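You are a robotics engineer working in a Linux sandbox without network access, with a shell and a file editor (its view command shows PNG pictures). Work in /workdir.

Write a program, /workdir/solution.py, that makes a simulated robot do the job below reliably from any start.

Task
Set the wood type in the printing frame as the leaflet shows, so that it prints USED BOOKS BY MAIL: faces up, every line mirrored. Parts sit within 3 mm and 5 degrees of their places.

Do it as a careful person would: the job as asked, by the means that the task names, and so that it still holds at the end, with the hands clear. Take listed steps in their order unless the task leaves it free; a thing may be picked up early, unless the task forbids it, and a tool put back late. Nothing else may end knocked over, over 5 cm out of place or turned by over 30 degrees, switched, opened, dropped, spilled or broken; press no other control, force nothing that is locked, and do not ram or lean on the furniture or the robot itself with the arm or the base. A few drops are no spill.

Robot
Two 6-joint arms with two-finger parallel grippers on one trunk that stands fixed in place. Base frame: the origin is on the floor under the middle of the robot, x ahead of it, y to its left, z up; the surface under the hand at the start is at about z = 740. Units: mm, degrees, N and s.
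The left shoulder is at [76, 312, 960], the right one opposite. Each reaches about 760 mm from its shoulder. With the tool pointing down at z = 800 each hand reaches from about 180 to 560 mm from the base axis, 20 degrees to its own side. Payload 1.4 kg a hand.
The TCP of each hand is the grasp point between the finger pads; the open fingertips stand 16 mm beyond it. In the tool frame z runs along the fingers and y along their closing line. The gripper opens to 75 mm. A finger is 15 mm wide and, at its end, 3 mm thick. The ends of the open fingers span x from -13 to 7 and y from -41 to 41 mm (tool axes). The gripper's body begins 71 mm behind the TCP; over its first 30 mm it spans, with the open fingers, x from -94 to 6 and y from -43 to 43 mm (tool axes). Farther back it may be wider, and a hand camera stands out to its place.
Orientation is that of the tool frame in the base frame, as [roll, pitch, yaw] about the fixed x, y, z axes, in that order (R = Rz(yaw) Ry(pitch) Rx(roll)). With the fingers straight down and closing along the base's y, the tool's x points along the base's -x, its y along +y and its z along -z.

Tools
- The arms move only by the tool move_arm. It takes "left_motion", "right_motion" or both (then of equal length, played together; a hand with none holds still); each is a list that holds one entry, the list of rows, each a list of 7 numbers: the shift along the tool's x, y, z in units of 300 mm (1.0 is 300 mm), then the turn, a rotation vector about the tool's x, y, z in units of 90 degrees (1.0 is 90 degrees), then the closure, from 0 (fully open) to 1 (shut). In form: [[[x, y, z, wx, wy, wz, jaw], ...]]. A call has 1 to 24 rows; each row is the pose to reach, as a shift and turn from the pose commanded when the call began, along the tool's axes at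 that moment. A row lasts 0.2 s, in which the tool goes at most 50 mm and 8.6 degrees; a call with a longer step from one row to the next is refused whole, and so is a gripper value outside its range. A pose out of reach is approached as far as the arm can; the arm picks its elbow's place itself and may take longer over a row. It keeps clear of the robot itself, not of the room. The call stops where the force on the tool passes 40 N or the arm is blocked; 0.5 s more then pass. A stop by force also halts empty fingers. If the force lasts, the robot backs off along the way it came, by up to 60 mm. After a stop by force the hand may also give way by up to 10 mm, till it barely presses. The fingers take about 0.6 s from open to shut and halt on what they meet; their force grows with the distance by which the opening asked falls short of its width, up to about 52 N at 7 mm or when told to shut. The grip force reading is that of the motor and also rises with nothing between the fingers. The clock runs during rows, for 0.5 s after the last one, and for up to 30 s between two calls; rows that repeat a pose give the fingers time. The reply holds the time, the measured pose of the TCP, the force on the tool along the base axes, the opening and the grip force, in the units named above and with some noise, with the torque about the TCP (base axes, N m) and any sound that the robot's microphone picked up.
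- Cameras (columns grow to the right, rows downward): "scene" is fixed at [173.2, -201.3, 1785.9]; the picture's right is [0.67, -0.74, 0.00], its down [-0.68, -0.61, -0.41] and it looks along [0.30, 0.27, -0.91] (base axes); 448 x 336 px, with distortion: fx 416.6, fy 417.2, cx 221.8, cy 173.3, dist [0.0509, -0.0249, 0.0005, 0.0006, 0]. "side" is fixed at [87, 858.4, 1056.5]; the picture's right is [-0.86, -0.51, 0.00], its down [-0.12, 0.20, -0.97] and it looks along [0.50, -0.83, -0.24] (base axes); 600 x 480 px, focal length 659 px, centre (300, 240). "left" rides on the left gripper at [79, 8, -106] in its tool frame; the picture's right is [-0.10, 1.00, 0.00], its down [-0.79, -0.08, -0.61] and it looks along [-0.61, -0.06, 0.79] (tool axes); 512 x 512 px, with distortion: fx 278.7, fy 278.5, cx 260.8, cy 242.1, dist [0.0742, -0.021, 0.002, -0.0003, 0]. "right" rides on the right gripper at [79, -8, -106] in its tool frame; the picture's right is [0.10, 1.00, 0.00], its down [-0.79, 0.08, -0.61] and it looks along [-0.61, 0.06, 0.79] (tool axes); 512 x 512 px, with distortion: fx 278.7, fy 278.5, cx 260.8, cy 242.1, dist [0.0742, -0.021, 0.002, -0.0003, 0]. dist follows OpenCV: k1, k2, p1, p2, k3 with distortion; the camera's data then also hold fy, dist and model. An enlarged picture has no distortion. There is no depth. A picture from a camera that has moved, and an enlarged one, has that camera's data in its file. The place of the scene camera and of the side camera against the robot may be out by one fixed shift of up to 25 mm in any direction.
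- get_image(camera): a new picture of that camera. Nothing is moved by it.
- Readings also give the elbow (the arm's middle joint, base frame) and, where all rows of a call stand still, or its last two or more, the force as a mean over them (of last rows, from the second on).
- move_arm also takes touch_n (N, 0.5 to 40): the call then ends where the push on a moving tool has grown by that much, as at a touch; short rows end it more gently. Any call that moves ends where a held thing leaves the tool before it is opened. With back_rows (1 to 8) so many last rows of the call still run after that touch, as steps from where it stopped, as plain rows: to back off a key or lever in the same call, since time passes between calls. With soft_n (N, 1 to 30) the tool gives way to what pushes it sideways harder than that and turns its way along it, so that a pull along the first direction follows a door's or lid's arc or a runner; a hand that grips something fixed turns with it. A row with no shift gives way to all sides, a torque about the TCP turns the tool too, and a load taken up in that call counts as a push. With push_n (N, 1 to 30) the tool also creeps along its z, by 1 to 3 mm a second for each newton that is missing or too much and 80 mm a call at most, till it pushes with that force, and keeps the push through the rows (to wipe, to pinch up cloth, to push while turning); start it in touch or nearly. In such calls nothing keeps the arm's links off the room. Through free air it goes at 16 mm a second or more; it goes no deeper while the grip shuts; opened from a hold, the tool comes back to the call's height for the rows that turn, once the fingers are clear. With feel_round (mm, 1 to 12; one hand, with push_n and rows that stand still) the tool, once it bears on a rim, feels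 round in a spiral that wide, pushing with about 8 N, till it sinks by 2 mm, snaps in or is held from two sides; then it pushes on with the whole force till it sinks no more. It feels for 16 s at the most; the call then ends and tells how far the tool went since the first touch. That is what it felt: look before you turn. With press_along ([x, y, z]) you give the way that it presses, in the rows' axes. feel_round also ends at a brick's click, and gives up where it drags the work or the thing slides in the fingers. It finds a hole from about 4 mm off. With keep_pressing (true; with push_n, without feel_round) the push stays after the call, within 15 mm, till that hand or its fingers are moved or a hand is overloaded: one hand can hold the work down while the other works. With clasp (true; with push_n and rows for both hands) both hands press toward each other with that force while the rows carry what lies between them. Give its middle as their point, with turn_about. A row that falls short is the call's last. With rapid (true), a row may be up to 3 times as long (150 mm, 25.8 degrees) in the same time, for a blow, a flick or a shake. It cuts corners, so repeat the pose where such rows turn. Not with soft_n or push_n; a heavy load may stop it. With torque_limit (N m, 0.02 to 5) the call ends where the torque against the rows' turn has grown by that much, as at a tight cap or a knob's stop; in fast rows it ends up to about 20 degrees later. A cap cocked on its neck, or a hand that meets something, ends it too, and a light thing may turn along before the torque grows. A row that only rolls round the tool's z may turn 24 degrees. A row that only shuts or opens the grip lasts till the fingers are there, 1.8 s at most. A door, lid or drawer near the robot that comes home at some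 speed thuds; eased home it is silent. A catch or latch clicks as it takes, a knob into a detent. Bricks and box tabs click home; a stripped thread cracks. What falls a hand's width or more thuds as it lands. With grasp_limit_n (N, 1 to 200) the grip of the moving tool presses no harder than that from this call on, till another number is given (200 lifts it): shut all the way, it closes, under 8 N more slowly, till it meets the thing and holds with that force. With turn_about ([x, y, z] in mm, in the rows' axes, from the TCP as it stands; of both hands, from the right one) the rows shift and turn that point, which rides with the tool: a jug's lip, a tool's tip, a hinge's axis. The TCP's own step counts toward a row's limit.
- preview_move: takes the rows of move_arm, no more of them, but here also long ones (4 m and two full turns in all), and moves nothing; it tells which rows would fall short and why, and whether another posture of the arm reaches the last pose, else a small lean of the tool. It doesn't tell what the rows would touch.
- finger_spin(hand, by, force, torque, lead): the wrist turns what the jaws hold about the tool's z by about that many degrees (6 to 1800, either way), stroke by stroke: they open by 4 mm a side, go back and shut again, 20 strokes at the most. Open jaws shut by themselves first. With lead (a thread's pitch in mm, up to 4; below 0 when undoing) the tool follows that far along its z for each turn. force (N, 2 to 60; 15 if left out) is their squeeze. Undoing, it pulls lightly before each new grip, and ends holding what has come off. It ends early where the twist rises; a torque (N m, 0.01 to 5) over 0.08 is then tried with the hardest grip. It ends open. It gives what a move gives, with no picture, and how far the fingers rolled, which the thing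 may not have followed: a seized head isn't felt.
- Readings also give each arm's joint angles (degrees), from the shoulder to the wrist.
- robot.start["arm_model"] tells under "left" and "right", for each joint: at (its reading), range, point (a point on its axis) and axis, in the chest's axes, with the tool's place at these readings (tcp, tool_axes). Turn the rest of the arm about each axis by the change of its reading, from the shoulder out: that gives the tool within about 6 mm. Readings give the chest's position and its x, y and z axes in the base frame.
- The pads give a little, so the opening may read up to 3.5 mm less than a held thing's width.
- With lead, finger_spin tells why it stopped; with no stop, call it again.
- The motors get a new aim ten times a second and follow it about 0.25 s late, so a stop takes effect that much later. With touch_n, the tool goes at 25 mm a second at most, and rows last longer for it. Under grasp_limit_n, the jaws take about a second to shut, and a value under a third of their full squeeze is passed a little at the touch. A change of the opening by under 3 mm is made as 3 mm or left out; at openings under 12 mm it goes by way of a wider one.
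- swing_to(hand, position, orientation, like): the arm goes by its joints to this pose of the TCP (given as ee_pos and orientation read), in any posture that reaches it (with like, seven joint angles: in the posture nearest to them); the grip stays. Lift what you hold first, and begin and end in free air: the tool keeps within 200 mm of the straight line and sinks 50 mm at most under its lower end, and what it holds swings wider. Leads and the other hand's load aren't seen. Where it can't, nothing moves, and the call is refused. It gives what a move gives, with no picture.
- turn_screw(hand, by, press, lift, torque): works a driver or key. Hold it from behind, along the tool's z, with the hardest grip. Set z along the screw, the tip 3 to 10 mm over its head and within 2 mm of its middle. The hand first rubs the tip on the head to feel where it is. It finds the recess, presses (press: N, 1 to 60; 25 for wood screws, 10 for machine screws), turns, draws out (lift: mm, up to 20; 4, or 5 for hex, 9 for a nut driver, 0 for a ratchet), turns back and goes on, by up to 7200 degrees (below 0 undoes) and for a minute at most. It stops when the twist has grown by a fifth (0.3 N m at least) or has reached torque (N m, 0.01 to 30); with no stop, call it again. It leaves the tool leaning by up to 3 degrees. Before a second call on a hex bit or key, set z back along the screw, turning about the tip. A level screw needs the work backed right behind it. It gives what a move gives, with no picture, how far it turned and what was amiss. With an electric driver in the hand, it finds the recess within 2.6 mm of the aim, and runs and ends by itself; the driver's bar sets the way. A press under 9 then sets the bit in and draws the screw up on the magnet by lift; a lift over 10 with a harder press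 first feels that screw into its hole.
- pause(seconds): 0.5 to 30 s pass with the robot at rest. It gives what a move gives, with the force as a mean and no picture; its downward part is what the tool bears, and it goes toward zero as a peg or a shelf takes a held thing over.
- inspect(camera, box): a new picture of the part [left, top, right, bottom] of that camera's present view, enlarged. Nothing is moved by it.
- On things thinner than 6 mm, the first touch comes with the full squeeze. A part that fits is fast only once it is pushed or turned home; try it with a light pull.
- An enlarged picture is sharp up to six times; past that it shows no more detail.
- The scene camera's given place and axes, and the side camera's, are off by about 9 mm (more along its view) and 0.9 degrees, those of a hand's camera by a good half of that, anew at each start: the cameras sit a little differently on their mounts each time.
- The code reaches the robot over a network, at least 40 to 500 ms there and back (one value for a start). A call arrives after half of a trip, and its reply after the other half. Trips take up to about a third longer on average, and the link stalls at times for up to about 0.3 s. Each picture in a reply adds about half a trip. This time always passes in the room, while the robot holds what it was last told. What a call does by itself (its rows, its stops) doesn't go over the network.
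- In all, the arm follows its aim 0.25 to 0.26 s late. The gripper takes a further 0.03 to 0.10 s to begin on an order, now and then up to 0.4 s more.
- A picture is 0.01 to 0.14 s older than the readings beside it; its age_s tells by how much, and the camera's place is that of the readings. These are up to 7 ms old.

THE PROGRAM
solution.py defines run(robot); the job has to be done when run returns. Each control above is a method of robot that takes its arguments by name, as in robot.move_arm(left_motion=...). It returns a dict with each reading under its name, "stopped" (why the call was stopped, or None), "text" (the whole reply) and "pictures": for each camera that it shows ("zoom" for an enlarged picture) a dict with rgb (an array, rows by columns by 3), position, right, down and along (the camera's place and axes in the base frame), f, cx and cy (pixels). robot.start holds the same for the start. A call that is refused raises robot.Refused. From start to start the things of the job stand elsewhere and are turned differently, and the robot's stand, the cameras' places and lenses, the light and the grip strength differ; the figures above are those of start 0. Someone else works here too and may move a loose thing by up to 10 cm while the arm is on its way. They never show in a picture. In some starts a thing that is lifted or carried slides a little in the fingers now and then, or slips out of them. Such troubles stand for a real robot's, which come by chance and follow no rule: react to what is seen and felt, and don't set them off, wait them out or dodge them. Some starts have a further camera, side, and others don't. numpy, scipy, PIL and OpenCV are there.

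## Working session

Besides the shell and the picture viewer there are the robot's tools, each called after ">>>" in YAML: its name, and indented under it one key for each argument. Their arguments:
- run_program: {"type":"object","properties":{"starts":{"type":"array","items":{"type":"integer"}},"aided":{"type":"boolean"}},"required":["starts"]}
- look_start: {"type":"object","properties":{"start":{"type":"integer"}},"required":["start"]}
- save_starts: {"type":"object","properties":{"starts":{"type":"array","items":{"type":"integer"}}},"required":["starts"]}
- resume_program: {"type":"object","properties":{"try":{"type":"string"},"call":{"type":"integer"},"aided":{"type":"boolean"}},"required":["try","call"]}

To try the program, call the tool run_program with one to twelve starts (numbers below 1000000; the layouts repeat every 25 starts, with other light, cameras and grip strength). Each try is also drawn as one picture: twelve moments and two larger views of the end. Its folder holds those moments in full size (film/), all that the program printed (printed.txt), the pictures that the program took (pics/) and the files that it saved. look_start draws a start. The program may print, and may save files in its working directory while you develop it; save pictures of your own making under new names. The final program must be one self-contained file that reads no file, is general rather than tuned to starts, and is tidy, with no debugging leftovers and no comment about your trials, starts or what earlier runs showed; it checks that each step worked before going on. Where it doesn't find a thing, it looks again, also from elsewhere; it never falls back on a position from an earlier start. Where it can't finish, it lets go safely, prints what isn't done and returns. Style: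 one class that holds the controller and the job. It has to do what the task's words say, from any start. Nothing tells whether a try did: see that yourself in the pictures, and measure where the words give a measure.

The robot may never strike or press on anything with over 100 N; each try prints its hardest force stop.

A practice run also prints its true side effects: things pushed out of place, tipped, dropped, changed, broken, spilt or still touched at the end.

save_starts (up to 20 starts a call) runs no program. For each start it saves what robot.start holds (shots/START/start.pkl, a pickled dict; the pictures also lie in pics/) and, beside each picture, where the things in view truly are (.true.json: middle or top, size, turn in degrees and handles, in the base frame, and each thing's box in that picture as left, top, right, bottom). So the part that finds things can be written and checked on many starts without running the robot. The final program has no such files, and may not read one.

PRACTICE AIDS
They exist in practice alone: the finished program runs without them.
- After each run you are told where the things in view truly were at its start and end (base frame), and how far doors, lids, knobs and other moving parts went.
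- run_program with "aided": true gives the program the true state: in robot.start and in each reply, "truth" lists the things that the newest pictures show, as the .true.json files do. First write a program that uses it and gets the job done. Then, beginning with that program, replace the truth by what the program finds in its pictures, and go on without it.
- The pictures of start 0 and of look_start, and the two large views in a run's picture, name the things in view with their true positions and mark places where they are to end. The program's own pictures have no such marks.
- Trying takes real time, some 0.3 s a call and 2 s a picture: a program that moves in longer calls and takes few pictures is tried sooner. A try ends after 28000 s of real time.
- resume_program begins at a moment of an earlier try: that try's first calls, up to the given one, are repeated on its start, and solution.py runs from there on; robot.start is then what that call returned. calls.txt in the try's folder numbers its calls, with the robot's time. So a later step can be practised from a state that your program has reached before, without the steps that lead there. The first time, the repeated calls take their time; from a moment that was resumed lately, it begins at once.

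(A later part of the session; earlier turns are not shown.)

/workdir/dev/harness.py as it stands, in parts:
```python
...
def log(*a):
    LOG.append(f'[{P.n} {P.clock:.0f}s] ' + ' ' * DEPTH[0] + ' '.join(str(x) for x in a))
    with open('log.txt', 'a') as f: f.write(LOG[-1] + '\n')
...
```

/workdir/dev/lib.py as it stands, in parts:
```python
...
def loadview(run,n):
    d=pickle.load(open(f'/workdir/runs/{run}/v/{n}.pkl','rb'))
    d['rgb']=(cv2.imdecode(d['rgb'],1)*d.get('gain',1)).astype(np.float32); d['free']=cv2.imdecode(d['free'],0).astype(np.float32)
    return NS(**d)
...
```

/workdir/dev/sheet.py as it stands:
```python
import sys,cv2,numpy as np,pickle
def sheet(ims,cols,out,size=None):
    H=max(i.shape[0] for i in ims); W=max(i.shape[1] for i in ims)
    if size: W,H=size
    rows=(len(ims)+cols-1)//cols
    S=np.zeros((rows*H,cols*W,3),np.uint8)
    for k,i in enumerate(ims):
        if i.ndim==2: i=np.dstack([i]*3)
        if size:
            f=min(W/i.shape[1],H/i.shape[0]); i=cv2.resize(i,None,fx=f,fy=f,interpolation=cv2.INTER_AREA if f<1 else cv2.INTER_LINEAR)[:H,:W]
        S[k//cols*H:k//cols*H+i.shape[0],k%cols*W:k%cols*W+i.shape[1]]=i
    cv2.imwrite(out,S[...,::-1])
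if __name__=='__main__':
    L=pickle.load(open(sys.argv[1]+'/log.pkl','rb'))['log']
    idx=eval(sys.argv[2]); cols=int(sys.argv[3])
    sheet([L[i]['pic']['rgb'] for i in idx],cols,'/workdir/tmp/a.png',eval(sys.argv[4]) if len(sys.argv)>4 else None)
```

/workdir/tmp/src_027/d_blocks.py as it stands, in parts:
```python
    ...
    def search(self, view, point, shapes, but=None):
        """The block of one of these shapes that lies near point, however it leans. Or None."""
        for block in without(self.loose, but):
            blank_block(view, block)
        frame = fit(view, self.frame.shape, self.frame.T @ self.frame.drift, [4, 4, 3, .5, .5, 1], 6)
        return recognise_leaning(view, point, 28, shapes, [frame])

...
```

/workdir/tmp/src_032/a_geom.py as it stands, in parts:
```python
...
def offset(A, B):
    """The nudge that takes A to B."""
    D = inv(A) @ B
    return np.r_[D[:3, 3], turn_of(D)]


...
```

View /workdir/tmp/show.png

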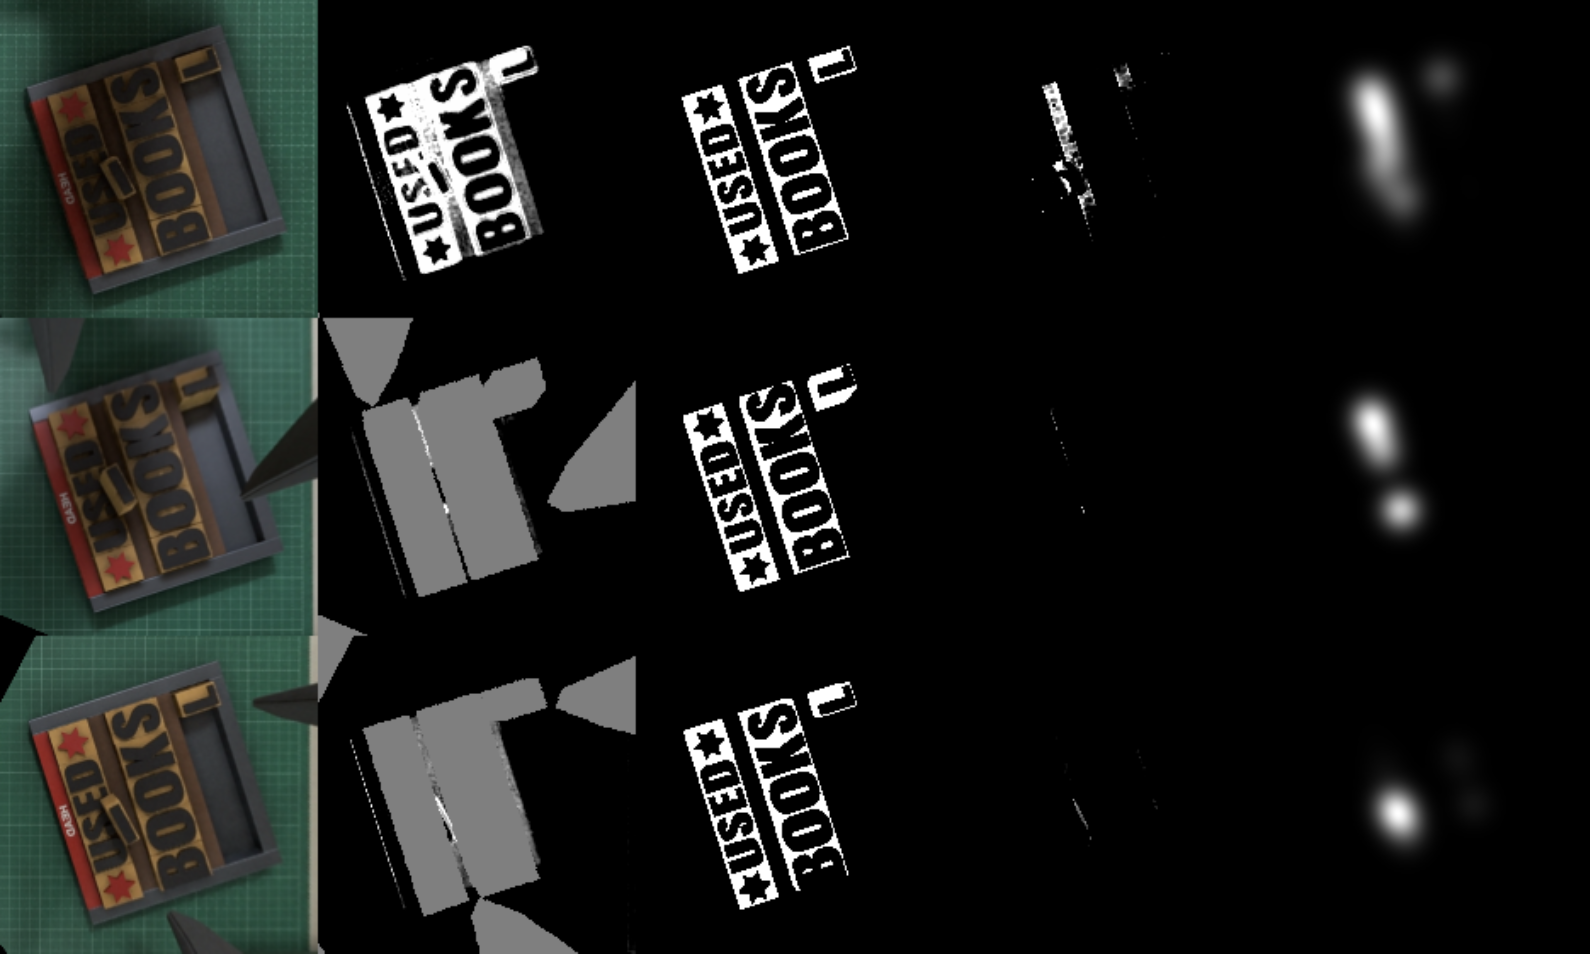

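```bash
cd /workdir && n=$(grep -n 'DROP L' runs/032_start100/log.txt | cut -d: -f1); sed -n "$n,\$p" runs/032_start100/log.txt | grep 'DROP\|leaning\|identify\|!! sight\|!! advance\|  pick {\|insert \|put_down \|press \|look_into' | cut -c1-230 | head -50
```

```text
[666 1189s]   DROP L <[423.6  36.2 790. ] y-45.8 t8.9> in frame [27.3 62.9 74.6]
[668 1192s]   !! insert RuntimeError('dropped L')
[668 1192s]  !! advance RuntimeError('dropped L')
[694 1231s]    leaning [688, 690, 692, 694] [336.6  -6.2 766.1] [L] -> {shape=L T=<[363.4  -8.1 758.2] y96.6 t51.3> score=0.49 gain=177.11} 9 s
[696 1247s]  pick {shape=L T=<[363.4  -8.1 758.2] y96.6 t51.3> score=0.49 gain=177.11} {arm=left hold=<[-0.1  0.  32.1] ty-180.0 t23.3> width=36.00 slack=8 cost=3.64 direct=False}
[700 1256s]    !! sight RuntimeError('the L block is no longer where it lay')
[700 1256s]  !! advance RuntimeError('the L block is no longer where it lay')
[726 1294s]    leaning [720, 722, 724, 726] [341.1  -6.2 766.1] [L] -> {shape=L T=<[342.8   5.6 772.7] ty-83.7 t50.8> score=0.44 gain=209.79} 9 s
[728 1311s]  pick {shape=L T=<[342.8   5.6 772.7] ty-83.7 t50.8> score=0.44 gain=209.79} {arm=right hold=<[-7.8 -0.  17.2] y-180.0 t86.5> width=36.00 slack=8 cost=5.02 direct=False}
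[732 1319s]    !! sight RuntimeError('the L block is no longer where it lay')
[732 1319s]  !! advance RuntimeError('the L block is no longer where it lay')
[758 1358s]    leaning [752, 754, 756, 758] [338.   -6.2 766.1] [L] -> {shape=L T=<[363.5  11.7 759. ] y96.2 t107.8> score=0.58 gain=212.84} 9 s
[760 1375s]  !! advance RuntimeError('the L block cannot be gripped')
[783 1405s]    leaning [777, 779, 781, 783] [338.1  -6.2 766.1] [L] -> {shape=L T=<[365.3  -8.1 757.7] y96.6 t52.6> score=0.49 gain=200.02} 9 s
[785 1422s]  pick {shape=L T=<[365.3  -8.1 757.7] y96.6 t52.6> score=0.49 gain=200.02} {arm=left hold=<[-0.5  0.  31.8] ty180.0 t24.6> width=36.00 slack=8 cost=4.64 direct=False}
[789 1431s]    !! sight RuntimeError('the L block is no longer where it lay')
[789 1431s]  !! advance RuntimeError('the L block is no longer where it lay')
[815 1469s]    leaning [809, 811, 813, 815] [336.6  -6.1 766.1] [L] -> {shape=L T=<[363.5  -8.2 758.1] y96.2 t52.0> score=0.48 gain=197.48} 10 s
[817 1486s]  pick {shape=L T=<[363.5  -8.2 758.1] y96.2 t52.0> score=0.48 gain=197.48} {arm=right hold=<[ 3.   0.  29.1] ty-0.0 t42.0> width=36.00 slack=8 cost=2.37 direct=False}
[821 1495s]    !! sight RuntimeError('the L block is no longer where it lay')
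[821 1495s]  !! advance RuntimeError('the L block is no longer where it lay')
[847 1534s]    leaning [841, 843, 845, 847] [339.6  -6.2 766.1] [L] -> {shape=L T=<[366.6  -8.4 755.3] y-84.2 t73.9> score=0.62 gain=205.89} 9 s
[849 1551s]  !! advance RuntimeError('the L block cannot be gripped')
[871 1581s]    leaning [865, 867, 869, 871] [335.1  -6.2 766.1] [L] -> {shape=L T=<[363.2  -8.2 758.3] y96.6 t51.4> score=0.48 gain=197.46} 9 s
[873 1598s]  pick {shape=L T=<[363.2  -8.2 758.3] y96.6 t51.4> score=0.48 gain=197.46} {arm=right hold=<[ 2.9  0.  29.2] ty0.0 t41.4> width=36.00 slack=8 cost=3.40 direct=False}
[877 1607s]    !! sight RuntimeError('the L block is no longer where it lay')
[877 1607s]  !! advance RuntimeError('the L block is no longer where it lay')
[904 1647s]    leaning [897, 900, 902, 904] [422.1  41.8 766.1] [L] -> {shape=L T=<[421.7  37.7 771.6] y-41.8 t1.2> score=0.93 gain=673.05} 10 s
[906 1665s]  pick {shape=L T=<[421.7  37.7 771.6] y-41.8 t1.2> score=0.93 gain=673.05} {arm=left hold=<[-1.8  0.  25. ] ty0.0 t1.2> width=36.00 slack=8 cost=0.00 direct=True}
[914 1678s]  insert left slot(L,-72,-59)
[929 1705s]  press slot(L,-72,-59)
[940 1725s]  pick {shape=I T=<[ 640.  -330.8  742.4] y88.7 t0.9> score=1.00} {arm=right hold=<[ 3.8  0.  22.8] ty-90.0 t28.3> width=13.00 slack=8 cost=3.58 direct=False}
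[949 1745s]  put_down right <[ 371.  -235.   740.2] y30.0 t0.3>
[958 1759s]  pick {shape=I T=<[ 370.8 -236.1  740.1] y30.0 t0.0> score=1.00} {arm=right hold=<[-2.  0. 25.] ty-0.0 t0.0> width=36.00 slack=8 cost=0.00 direct=True}
[967 1773s]  insert right slot(I,-54,-59)
[981 1795s]  pick {shape=A T=<[ 560.  -330.6  745.2] y-92.0 t0.5> score=0.98} {arm=right hold=<[-1.9  0.  25. ] ty0.0 t0.5> width=36.00 slack=8 cost=0.26 direct=True}
[994 1815s]  insert right slot(A,-34,-59)
[1013 1842s]  pick {shape=M T=<[636.5 249.4 743.9] y-92.7 t1.2> score=0.98} {arm=left hold=<[ 3.6 -0.  22.9] ty90.0 t27.0> width=34.00 slack=8 cost=3.57 direct=False}
[1023 1863s]  put_down left <[324.  141.  740.1] y150.0 t0.0>
[1032 1877s]  pick {shape=M T=<[324.4 141.1 740.1] y149.8 t0.0> score=0.98} {arm=right hold=<[-2.  0. 25.] ty-0.0 t0.0> width=36.00 slack=8 cost=1.67 direct=True}
[1044 1901s]  insert right slot(M,-2,-59)
[1058 1924s]  pick {shape=blank T=<[ 532.6 -274.8  743.8] y12.8 t0.1> score=1.00} {arm=right hold=<[ 0.5 -0.  26.1] ty-0.0 t10.1> width=36.00 slack=8 cost=1.25 direct=True}
[1070 1939s]  insert right slot(blank,22,-59)
[1094 1966s]  pick {shape=Y T=<[ 479.1 -187.5  745.9] y-91.2 t0.6> score=0.98} {arm=right hold=<[-1.9  0.  25. ] ty-0.0 t0.6> width=36.00 slack=8 cost=0.01 direct=True}
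[1105 1984s]  insert right slot(Y,43,-59)
[1117 2006s]  pick {shape=B T=<[475.6 320.8 745.8] y-87.0 t1.7> score=1.00} {arm=left hold=<[-2.3  0.  21. ] ty180.0 t1.7> width=36.00 slack=8 cost=0.02 direct=True}
[1126 2031s]  put_down left <[277.  141.  740.2] y120.0 t0.3>
[1135 2047s]  pick {shape=B T=<[276.8 139.1 740.1] y119.6 t0.0> score=1.00} {arm=right hold=<[ 0.5 -0.  26.1] ty-0.0 t10.0> width=36.00 slack=8 cost=1.25 direct=True}
[1147 2068s]  insert right slot(B,68,-59)
[1195 2143s] look_into slot(star,-67,59)
```

```bash
cd /workdir && n=$(grep -n 'DROP M' runs/032_start109/log.txt | cut -d: -f1); sed -n "$n,\$p" runs/032_start109/log.txt | grep 'DROP\|leaning\|identify\|!! \|  pick {\|insert \|put_down \|press \|look_into\|held\|hold \|draw_frame\|spot_frame\|-> {T' | cut -c1-200 | head -90
```

```text
[996 1964s]   DROP M <[337.4 -62.5 789.8] y-43.3 t8.7> in frame [-26.6 -64.5  74.5]
[998 1966s]   !! insert RuntimeError('dropped M')
[998 1966s]  !! advance RuntimeError('dropped M')
[1003 1975s]   spot_frame view [430.    0.  740.1] 240 range(0, 360, 6)
[1003 1975s]    -> {T=<[378.   -0.4 739. ] y-12.3 t1.2> score=0.92}
[1004 1975s]   spot_frame view [378.   -0.4 739. ] 15 [-12.29]
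[1004 1975s]    -> {T=<[378.2  -0.5 738.7] y-12.3 t1.1> score=0.94}
[1010 1975s]    identify [ 330.2 -126.8  740.1] None []
[1011 1975s]    identify [424.  499.1 740.1] None []
[1011 1975s]    identify [424.  573.4 740.1] None [('M', 36, 71, 0.09), ('M', 36, -109, 0.09), ('M', 36, 45, 0.05), ('M', 36, -23, 0.08)]
[1011 1975s]    identify [497.5 499.1 740.1] None []
[1011 1975s]    identify [497.5 573.4 740.1] None []
[1023 2009s]    leaning [1017, 1019, 1021, 1023] [ 330.2 -127.5  766.1] [M] -> {shape=M T=<[ 326.3 -116.3  757.2] y-85.0 t91.5> score=0.83 gain=1036.55} 11 s
[1026 2028s]  spot_frame view [378.3  -1.  740.1] 15 [-12.28]
[1026 2028s]   -> {T=<[378.1  -0.6 739.1] y-12.3 t0.9> score=0.94}
[1026 2028s]  pick {shape=M T=<[ 326.3 -116.3  757.2] y-85.0 t91.5> score=0.83 gain=1036.55} {arm=right hold=<[ 3.3  0.  23.4] y0.0 t116.5> width=36.00 slack=8 cost=4.84 direct=False}
[1036 2052s]  put_down right <[418.  141.  747.9] y0.0 t27.5>
[1039 2059s]   hold [ 24.1  -0.1  -3.5   0.1 -27.1  -0.1] score 0.7 16
[1057 2098s]    leaning [1050, 1053, 1055, 1057] [423.9 141.9 766.1] [M] -> {shape=M T=<[424.5 142.1 739.8] y1.8 t0.7> score=0.97 gain=467.00} 12 s
[1057 2098s]  pick {shape=M T=<[424.5 142.1 739.8] y1.8 t0.7> score=0.97 gain=467.00} {arm=left hold=<[-1.9  0.  25. ] ty-0.0 t0.6> width=36.00 slack=8 cost=1.03 direct=True}
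[1064 2124s]  insert left slot(M,-2,-59)
[1067 2129s]     hold [  2.    0.4 -25.9   0.4   1.3  -0.2] score 0.9 8
[1067 2129s]    held [ 6.5 -0.1 37.4 -8.7  0.2 -0.2]
[1069 2133s]     hold [  2.    0.2 -25.5   0.3   1.3  -0.4] score 0.89 8
[1069 2133s]    held [ 6.6 -1.5 17.6 -8.9  0.2  0.2]
[1071 2139s]    hold [  2.3   0.3 -25.7   0.1   1.3  -0.3] score 0.84 23
[1071 2139s]   held [ 3.5  0.3  3.2 -0.8  0.1 -0.2]
[1075 2146s]  pick {shape=blank T=<[ 577.1 -254.4  744. ] y9.0 t0.9> score=1.00} {arm=right hold=<[ 3.4  0.  26.5] ty0.0 t20.9> width=36.00 slack=8 cost=2.50 direct=True}
[1088 2172s]  insert right slot(blank,22,-59)
[1092 2179s]     hold [ -6.6  -0.4 -25.2  -0.1  23.3   0.2] score 0.78 23
[1092 2179s]    held [ 6.5  3.5 40.9  8.9  2.1  0.5]
[1095 2184s]     hold [-10.   -0.5 -33.8  -0.5  23.5  -0.1] score 0.73 23
[1095 2184s]    held [ 5.7  3.8  8.7  8.8  0.1 -0.2]
[1100 2191s]     hold [ -4.   -0.2 -28.2  -0.6  13.9  -0.5] score 0.74 23
[1100 2191s]    held [ 8.5  2.8 26.8  9.2 -9.6 -0.9]
[1105 2198s]     hold [ -8.1  -0.4 -35.1  -0.8  13.6  -0.5] score 0.74 23
[1105 2198s]    held [ 3.6  2.2  9.8  8.6 -0.5 -0.3]
[1110 2205s]     hold [ -1.8  -0.4 -29.5  -0.9   1.6  -0.5] score 0.61 23
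[1110 2205s]    held [  9.9   1.1  24.6   9.1 -12.   -0.6]
[1114 2212s]     hold [ -4.9   0.  -25.9  -0.7  16.2  -0.4] score 0.82 23
[1114 2212s]    held [ 2.2  2.3 20.2  9.  14.7  1.5]
[1116 2216s]     hold [ -8.7  -0.5 -34.7  -0.6  16.4  -0.5] score 0.82 23
[1116 2216s]    held [ 4.8  3.4  8.7  9.5 -0.1 -0.7]
[1118 2220s]    !! align RuntimeError('the blank block cannot be brought over its slot')
[1118 2220s]   !! insert RuntimeError('the blank block cannot be brought over its slot')
[1118 2220s]  !! advance RuntimeError('the blank block cannot be brought over its slot')
[1119 2222s]   put_down right <[277.  188.  740.3] y59.4 t0.7>
[1122 2228s]    hold [ -8.7  -0.5 -34.7  -0.6  16.4  -0.5] score 0.53 16
[1130 2243s]   spot_frame view [430.    0.  740.1] 240 range(0, 360, 6)
[1130 2243s]    -> {T=<[378.   -0.4 739.1] y-12.3 t1.4> score=0.91}
[1131 2243s]   spot_frame view [378.   -0.4 739.1] 15 [-12.32]
[1131 2243s]    -> {T=<[378.4  -0.5 738.4] y-12.4 t1.5> score=0.94}
[1136 2243s]  spot_frame view [378.3  -1.  740.1] 15 [-12.28]
[1136 2243s]   -> {T=<[378.2  -0.5 738.6] y-12.4 t1.2> score=0.94}
[1136 2243s]  pick {shape=blank T=<[275.5 187.7 740.1] y59.5 t0.0> score=1.00} {arm=right hold=<[ 3.3 -0.  26.6] ty0.0 t20.0> width=36.00 slack=8 cost=3.50 direct=True}
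[1152 2280s]  insert right slot(blank,22,-59)
[1154 2284s]     hold [ -3.4  -0.1 -26.3  -0.1  21.2  -0.2] score 0.73 23
[1154 2284s]    held [ 7.5  2.  42.2  8.9  1.4  0.1]
[1156 2288s]     hold [ -7.7  -0.1 -34.4  -0.5  22.4  -0.5] score 0.77 23
[1156 2288s]    held [ 6.3  3.2  9.2  8.8  1.1 -0.5]
[1159 2293s]     hold [ -1.5  -0.3 -28.7  -0.3  14.4  -0.7] score 0.77 23
[1159 2293s]    held [ 9.1  1.2 25.3  9.3 -8.1 -0.6]
[1162 2298s]     hold [ -8.4  -0.3 -33.9  -1.   25.9  -0.7] score 0.77 23
[1162 2298s]    held [-0.5  4.5 12.   8.3 11.8  1. ]
[1166 2305s]     hold [ -1.6  -0.4 -29.   -0.6  15.5  -0.8] score 0.75 23
[1166 2305s]    held [  9.3   0.6  25.5   9.5 -10.5  -1.2]
[1171 2312s]     hold [ -5.2  -0.9 -37.4  -0.8  15.3  -0.6] score 0.73 23
[1171 2312s]    held [ 3.7  4.   7.3  8.8 -0.3  0.7]
[1173 2316s]     hold [ -8.4  -0.3 -34.3  -1.3  27.5  -0.8] score 0.61 23
[1173 2316s]    held [ 1.9  3.  20.1  8.9 12.2  1. ]
[1175 2321s]    !! align RuntimeError('the blank block cannot be brought over its slot')
[1175 2321s]   !! insert RuntimeError('the blank block cannot be brought over its slot')
[1175 2321s]  !! advance RuntimeError('the blank block cannot be brought over its slot')
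[1176 2323s]   put_down right <[418.  141.  740.4] y29.0 t1.1>
[1178 2327s]    hold [ -3.9  -0.5 -27.2  -1.4  24.4  -1.7] score 0.96 8
[1185 2341s]   spot_frame view [430.    0.  740.1] 240 range(0, 360, 6)
[1185 2341s]    -> {T=<[378.2  -0.5 738.5] y-12.3 t1.5> score=0.92}
[1186 2341s]   spot_frame view [378.2  -0.5 738.5] 15 [-12.30]
[1186 2341s]    -> {T=<[378.2  -0.4 738.5] y-12.3 t1.2> score=0.94}
[1191 2341s]  spot_frame view [378.3  -1.  740.1] 15 [-12.28]
[1191 2341s]   -> {T=<[378.2  -0.5 738.6] y-12.4 t1.3> score=0.94}
[1191 2341s]  pick {shape=blank T=<[417.1 141.2 740.1] y29.1 t0.0> score=1.00} {arm=left hold=<[ 0.5  0.  26.1] ty-0.0 t10.0> width=36.00 slack=8 cost=1.25 direct=True}
[1200 2366s]  insert left slot(blank,22,-59)
[1203 2371s]     hold [  0.8   0.5 -27.8   0.4  11.5  -0.3] score 0.89 8
[1203 2371s]    held [ 9.3  0.4 37.3 -8.6  1.3 -0. ]
[1208 2378s]     hold [  1.1   0.5 -27.7   0.8  11.5  -0.1] score 0.89 8
[1208 2378s]    held [ 5.5 -4.2 41.1 -8.7 -0.1 -0.1]
[1213 2384s]     hold [  1.2   0.4 -28.5   0.9  13.2  -0.4] score 0.86 8
[1213 2384s]    held [ 5.6 -2.6 16.7 -8.6  1.8 -0.5]
[1217 2390s]     hold [  1.1   0.1 -28.5   1.   13.7  -0.1] score 0.86 12
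```

```bash
cd /workdir && cat dev/multi.py | head -30; S=600 python3 dev/multi.py 032_start109/1092 032_start109/1095 032_start109/1100 032_start109/1154 032_start109/1156 032_start109/1159;  sed -n '/^\[1217 /,/^\[1275 /p' runs/032_start109/log.txt | grep -v 'drive\|still\|look scene' | cut -c1-170 | head -40
```

```text
exec(open('/workdir/dev/lib.py').read())
from PIL import Image
import os
ims=[]; S=int(os.environ.get('S',400))
for a in sys.argv[1:]:
    run,n=a.split('/'); k='b'
    if ':' in n: n,k=n.split(':')
    v=loadview(run,n)
    blocks=[f for f in v.fits if f[0] is not None]; frames=[f for f in v.fits if f[0] is None]
    fits=([max(frames,key=lambda f:f[4])] if frames else [])+([max(blocks,key=lambda f:f[4])] if blocks else []) if k=='b' else []
    v.rgb=v.rgb*1.25
    im=overlay(v,[NS(shape=shape_of(l,d),T=T1) for l,d,T0,T1,s in fits],S/max(v.rgb.shape[:2])); c=np.zeros((S,S,3),np.uint8); c[:im.shape[0],:im.shape[1]]=im[:S,:S]
    cv2.putText(c,run[9:]+'/'+str(n),(5,25),0,.8,(255,0,255),2); ims.append(c)
while len(ims)%3 and len(ims)>3: ims.append(ims[0]*0)
Image.fromarray(np.vstack([np.hstack(ims[i:i+3]) for i in range(0,len(ims),3)])).save('/workdir/tmp/show.png')
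[1217 2390s]      look left [387.8 -63.1 759.1] 90 f 437
[1217 2390s]     row [-1.1 -2.4  0.8  0.   0.1 -0.5] 0.81 7
[1217 2390s]     hold [  1.1   0.1 -28.5   1.   13.7  -0.1] score 0.86 12
[1217 2390s]    held [ 7.  -1.7 18.  -8.8  0.3  0.5]
[1217 2390s]    -> <[376.8  -3.1 740.8] y-12.7 t0.1>
[1219 2396s]     look left [387.8 -63.1 759.1] 90 f 418
[1219 2396s]    row [-1.1 -1.1  1.   0.3  0.7 -0.5] 0.77 7
[1219 2396s]    hold [ -6.9   0.7 -37.7   1.2  25.1  -0.4] score 0.87 19
[1219 2396s]   held [ 1.2  0.3 -7.3 -0.5 10.7 -0.3]
[1220 2400s]   release left 4.50
[1221 2401s]    grip left (np.float64(45.0),) 45.5 0.1
[1223 2403s]    look left [387.8 -63.1 759.1] 90 f 450
[1223 2403s]   row [-0.4 -1.9  1.5  0.3  0.1 -0.3] 0.71 7
[1223 2403s]   seat slot(blank,22,-59) ok [ 7.   0.   0.1 -0.1 -0.   0.7] [0.9] face 0.64
[1223 2403s] CK advance
[1223 2403s] advance slot(Y,43,-59)
[1223 2403s]  plan {shape=Y T=<[ 478.3 -187.4  744.4] y-91.8 t0.5> score=0.98} slot(Y,43,-59)
[1223 2403s]   -> {cost=0.44 way={arm=right hold=<[-2.  0. 25.] ty0.0 t0.1> width=36.00 slack=8 cost=0.44 direct=True} rest=None}
[1223 2403s]  pick {shape=Y T=<[ 478.3 -187.4  744.4] y-91.8 t0.5> score=0.98} {arm=right hold=<[-2.  0. 25.] ty0.0 t0.1> width=36.00 slack=8 cost=0.44 direct=True}
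[1224 2406s]   grip right (np.float64(52.0),) 52.5 0.0
[1228 2420s]   sight right {shape=Y T=<[ 478.3 -187.4  744.4] y-91.8 t0.5> score=0.98}
[1229 2420s]    look right [ 478.4 -187.4  754.4] 60 f 721
[1229 2420s]    -> True
[1232 2426s]   grip right (0, 20) 35.5 16.7
[1233 2428s]   -> True
[1233 2428s]  CK insert
[1233 2428s]  insert right slot(Y,43,-59)
[1235 2434s]   align right slot(Y,43,-59) <[ 53.5 -56.1  46.8] y0.0 t9.0> [2.50,4,4,3,..]
[1236 2434s]      look right [407.9 -67.4 759.1] 90 f 459
[1236 2434s]     row [-3.2  1.4 -0.3  0.5 -0.4 -0.5] 0.64 7
[1236 2434s]     hold [  2.1   0.1 -24.2   0.3   1.4   0.3] score 0.81 23
[1236 2434s]    held [14.7  1.5 40.1  8.6  1.7  0.7]
[1239 2439s]      look right [407.9 -67.4 759.1] 90 f 468
[1239 2439s]     row [-2.5  1.5 -0.3  0.4 -0.1 -0.6] 0.64 7
[1239 2439s]     hold [  2.   -0.  -24.1   0.2   1.4   0.2] score 0.81 23
[1239 2439s]    held [ 9.5  2.4 40.7  9.3 -0.3 -0.1]
[1239 2439s]    -> <[376.2   0.9 739.8] y-12.9 t0.4>
[1241 2445s]   align right slot(Y,43,-59) <[ 53.5 -56.1  24.8] y0.0 t9.0> [1.50,1.20,1.20,1.50,..]
[1242 2445s]      look right [407.9 -67.4 759.1] 90 f 424
[1242 2445s]     row [-2.1  1.1 -0.4  0.4 -0.  -0.7] 0.65 7
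```

View /workdir/tmp/show.png

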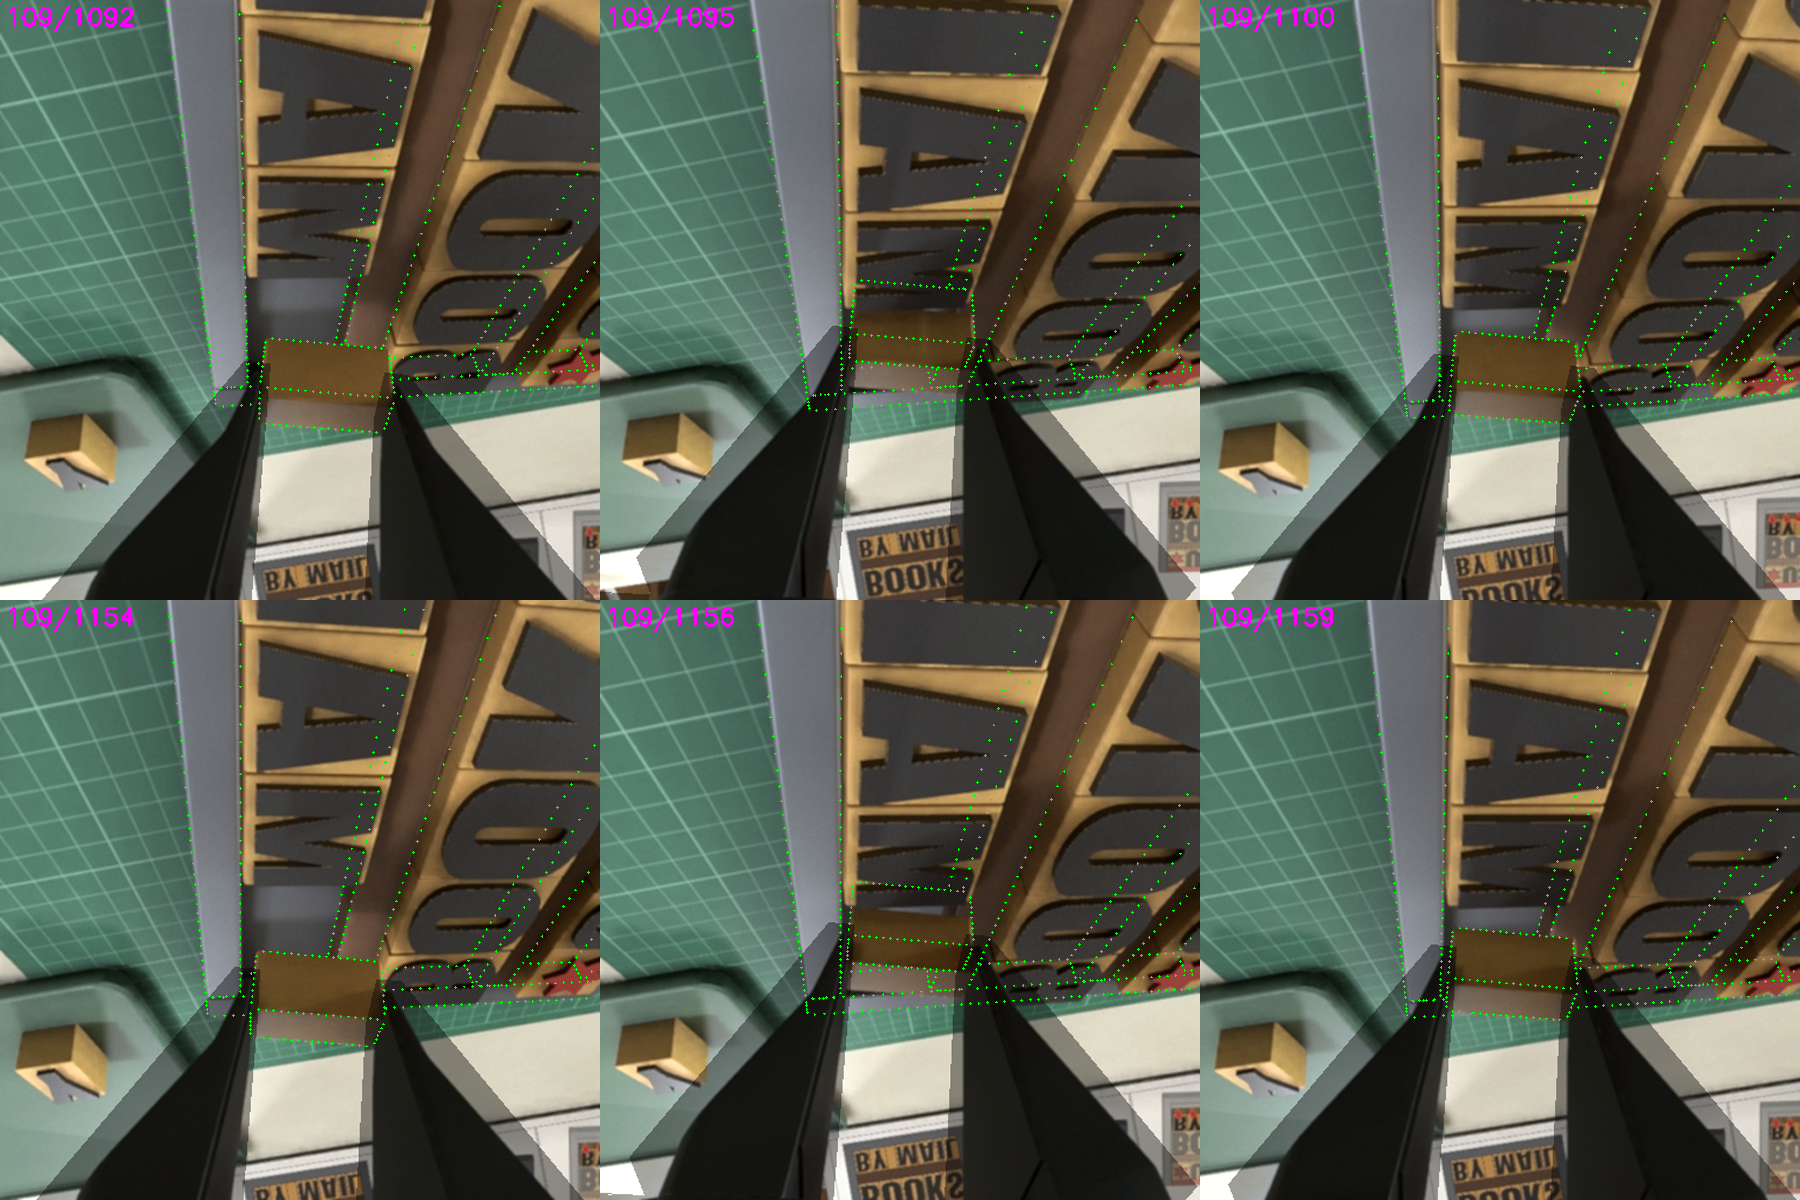

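```bash
cd /workdir && cat > tmp/t2.py <<'EOF'
exec(open('/workdir/dev/lib.py').read())
import re,glob
np.set_printoptions(precision=1,suppress=True)
for run in sorted(glob.glob('/workdir/runs/03[012]_*')):
    L=open(run+'/log.txt').read().split('\n')
    holds=[(i,int(re.match(r'\[(\d+)',l)[1]),np.array(re.search(r'hold \[(.*?)\]',l)[1].split(),float)) for i,l in enumerate(L) if re.search(r'\] +hold \[',l)]
    for k,(i,n,h) in enumerate(holds):
        if int(L[i].split()[-1])<5: continue
        try: d=pickle.load(open(f'{run}/v/{n}.pkl','rb'))
        except Exception: continue
        F=[f for f in d['fits'] if f[0] is not None]
        if not F: continue
        best=F[0]
        for f in F[1:]:
            if f[4]>best[4]+.05: best=f
        dd=offset(F[0][3],best[3]); 
        if norm(dd[:3])>3 and best[4]>.55:
            nxt=holds[k+1] if k+1<len(holds) and not any(' pick {' in x for x in L[i:holds[k+1][0]]) else None
            print(run[-11:],n,repr(F[0][0]),'first %.2f best %.2f'%(F[0][4],best[4]),'jump %.0f'%norm(dd[:3]),h[[0,2,4]],'next',None if nxt is None else nxt[2][[0,2,4]])
EOF
python3 tmp/t2.py
```

```text
030_start50 765 ' ' first 0.62 best 0.68 jump 3 [  1.5 -26.6  -1.2] next None
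030_start51 613 ' ' first 0.11 best 0.87 jump 3 [ -9.3 -26.4  18.4] next [ -9.2 -26.2  18. ]
030_start52 242 'U' first 0.14 best 0.95 jump 8 [ -1.9 -33.    2.6] next [ -1.6 -33.3   2.6]
030_start52 514 'I' first 0.72 best 0.80 jump 3 [  0.3 -14.6   0.6] next None
030_start53 157 '*' first 0.11 best 0.91 jump 14 [ -0.2 -23.   -0.1] next None
030_start53 607 'I' first 0.63 best 0.88 jump 4 [ 16.7 -11.5  -0.1] next None
030_start58 674 ' ' first 0.69 best 0.74 jump 3 [  2.9 -26.6   6.9] next None
030_start59 130 '*' first 0.15 best 0.80 jump 6 [ -0.  -17.5   0.7] next None
030_start59 716 ' ' first 0.53 best 0.61 jump 9 [ -9.8 -34.4  19.1] next [ -9.8 -34.4  19.1]
030_start59 725 ' ' first 0.12 best 0.56 jump 9 [ -2.9 -29.8   7. ] next None
030_start60 643 'I' first 0.24 best 0.86 jump 6 [  0.2 -18.2  -0.2] next None
030_start60 687 'A' first 0.07 best 0.83 jump 15 [  0.8 -36.   -0.5] next None
030_start61 702 'B' first 0.82 best 0.88 jump 3 [ -4.2 -26.1  18.6] next None
031_start76 593 'I' first 0.66 best 0.85 jump 4 [ -0.3 -15.9   0. ] next None
031_start77 379 'O' first 0.34 best 0.90 jump 5 [ -3.3 -29.5   1.4] next [ -3.2 -29.2   1.7]
031_start78 328 'S' first 0.07 best 0.63 jump 4 [ -1.4 -21.9   0.3] next None
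031_start78 583 'A' first 0.03 best 0.96 jump 11 [  1. -36.  -4.] next None
031_start80 763 'B' first 0.83 best 0.90 jump 4 [ -1.1 -24.7   9.8] next None
031_start81 706 'B' first 0.29 best 0.98 jump 4 [  1.6 -30.1   0.6] next [  1.3 -30.4   0.7]
031_start83 255 '*' first 0.06 best 0.63 jump 3 [  1.2 -20.8   0.4] next None
031_start83 506 'I' first 0.35 best 0.65 jump 3 [  1.1 -25.1   0.6] next None
031_start83 628 ' ' first 0.18 best 0.60 jump 5 [  3.7 -27.2 -22.8] next None
031_start84 712 ' ' first 0.64 best 0.87 jump 9 [ -7.3 -35.3   6.1] next None
031_start85 131 '*' first 0.44 best 0.56 jump 4 [ -0.6 -16.2   0.1] next None
031_start85 325 'S' first 0.54 best 0.60 jump 4 [ -0.2 -16.9   0.1] next None
031_start85 704 ' ' first 0.67 best 0.72 jump 3 [  5.2 -24.1 -29.8] next None
031_start86 403 'K' first 0.28 best 0.97 jump 4 [  6.4 -24.4  -0.1] next [  6.5 -24.3  -0. ]
031_start86 454 'O' first 0.09 best 0.98 jump 4 [ -0.5 -31.1   9.4] next [ -0.4 -31.    9.6]
031_start86 606 'A' first 0.31 best 0.99 jump 3 [  5.3 -23.8   0.1] next [  5.6 -23.6   0.1]
031_start86 652 'M' first 0.40 best 0.95 jump 3 [  5.1 -24.4   1.2] next [  5.1 -24.1   1.2]
32_start101 308 'S' first 0.54 best 0.74 jump 4 [  0.3 -17.2   0.4] next None
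32_start101 458 'L' first 0.75 best 0.93 jump 5 [  0.  -16.7  -0.2] next None
32_start103 905 'O' first 0.03 best 0.89 jump 17 [  9.1 -25.5  -5.3] next None
32_start103 1107 'L' first 0.03 best 0.91 jump 15 [ -1.2 -35.8   0.5] next None
32_start104 382 '*' first 0.25 best 0.75 jump 3 [  0.4 -15.7  -0.3] next None
32_start104 1015 ' ' first 0.51 best 0.57 jump 8 [ -3.2 -30.8   9.3] next None
32_start106 351 'U' first 0.12 best 0.90 jump 10 [ -1.6 -37.   15.7] next [ -1.3 -37.1  15.8]
32_start106 829 'I' first 0.42 best 0.61 jump 3 [ -0.9 -16.2  -0.4] next None
32_start108 526 'L' first 0.26 best 0.61 jump 3 [  1.  -21.2  -0. ] next None
32_start109 914 'I' first 0.68 best 0.91 jump 4 [ -0.5 -16.6  -0.6] next None
32_start109 1095 ' ' first 0.59 best 0.73 jump 9 [-10.  -33.8  23.5] next [ -4.  -28.2  13.9]
32_start109 1100 ' ' first 0.58 best 0.74 jump 9 [ -4.  -28.2  13.9] next [ -8.1 -35.1  13.6]
32_start109 1105 ' ' first 0.53 best 0.73 jump 8 [ -8.1 -35.1  13.6] next [ -1.8 -29.5   1.6]
32_start109 1110 ' ' first 0.49 best 0.61 jump 8 [ -1.8 -29.5   1.6] next [ -4.9 -25.9  16.2]
32_start109 1114 ' ' first 0.57 best 0.82 jump 4 [ -4.9 -25.9  16.2] next [ -8.7 -34.7  16.4]
32_start109 1116 ' ' first 0.55 best 0.77 jump 10 [ -8.7 -34.7  16.4] next [ -8.7 -34.7  16.4]
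32_start109 1156 ' ' first 0.55 best 0.77 jump 9 [ -7.7 -34.4  22.4] next [ -1.5 -28.7  14.4]
32_start109 1159 ' ' first 0.64 best 0.77 jump 9 [ -1.5 -28.7  14.4] next [ -8.4 -33.9  25.9]
32_start109 1162 ' ' first 0.52 best 0.76 jump 9 [ -8.4 -33.9  25.9] next [ -1.6 -29.   15.5]
32_start109 1166 ' ' first 0.69 best 0.75 jump 9 [ -1.6 -29.   15.5] next [ -5.2 -37.4  15.3]
32_start109 1171 ' ' first 0.52 best 0.72 jump 10 [ -5.2 -37.4  15.3] next [ -8.4 -34.3  27.5]
32_start109 1173 ' ' first 0.52 best 0.60 jump 6 [ -8.4 -34.3  27.5] next [ -3.9 -27.2  24.4]
32_start109 1178 ' ' first 0.30 best 0.96 jump 9 [ -3.9 -27.2  24.4] next None
32_start109 1219 ' ' first 0.68 best 0.87 jump 13 [ -6.9 -37.7  25.1] next None
```

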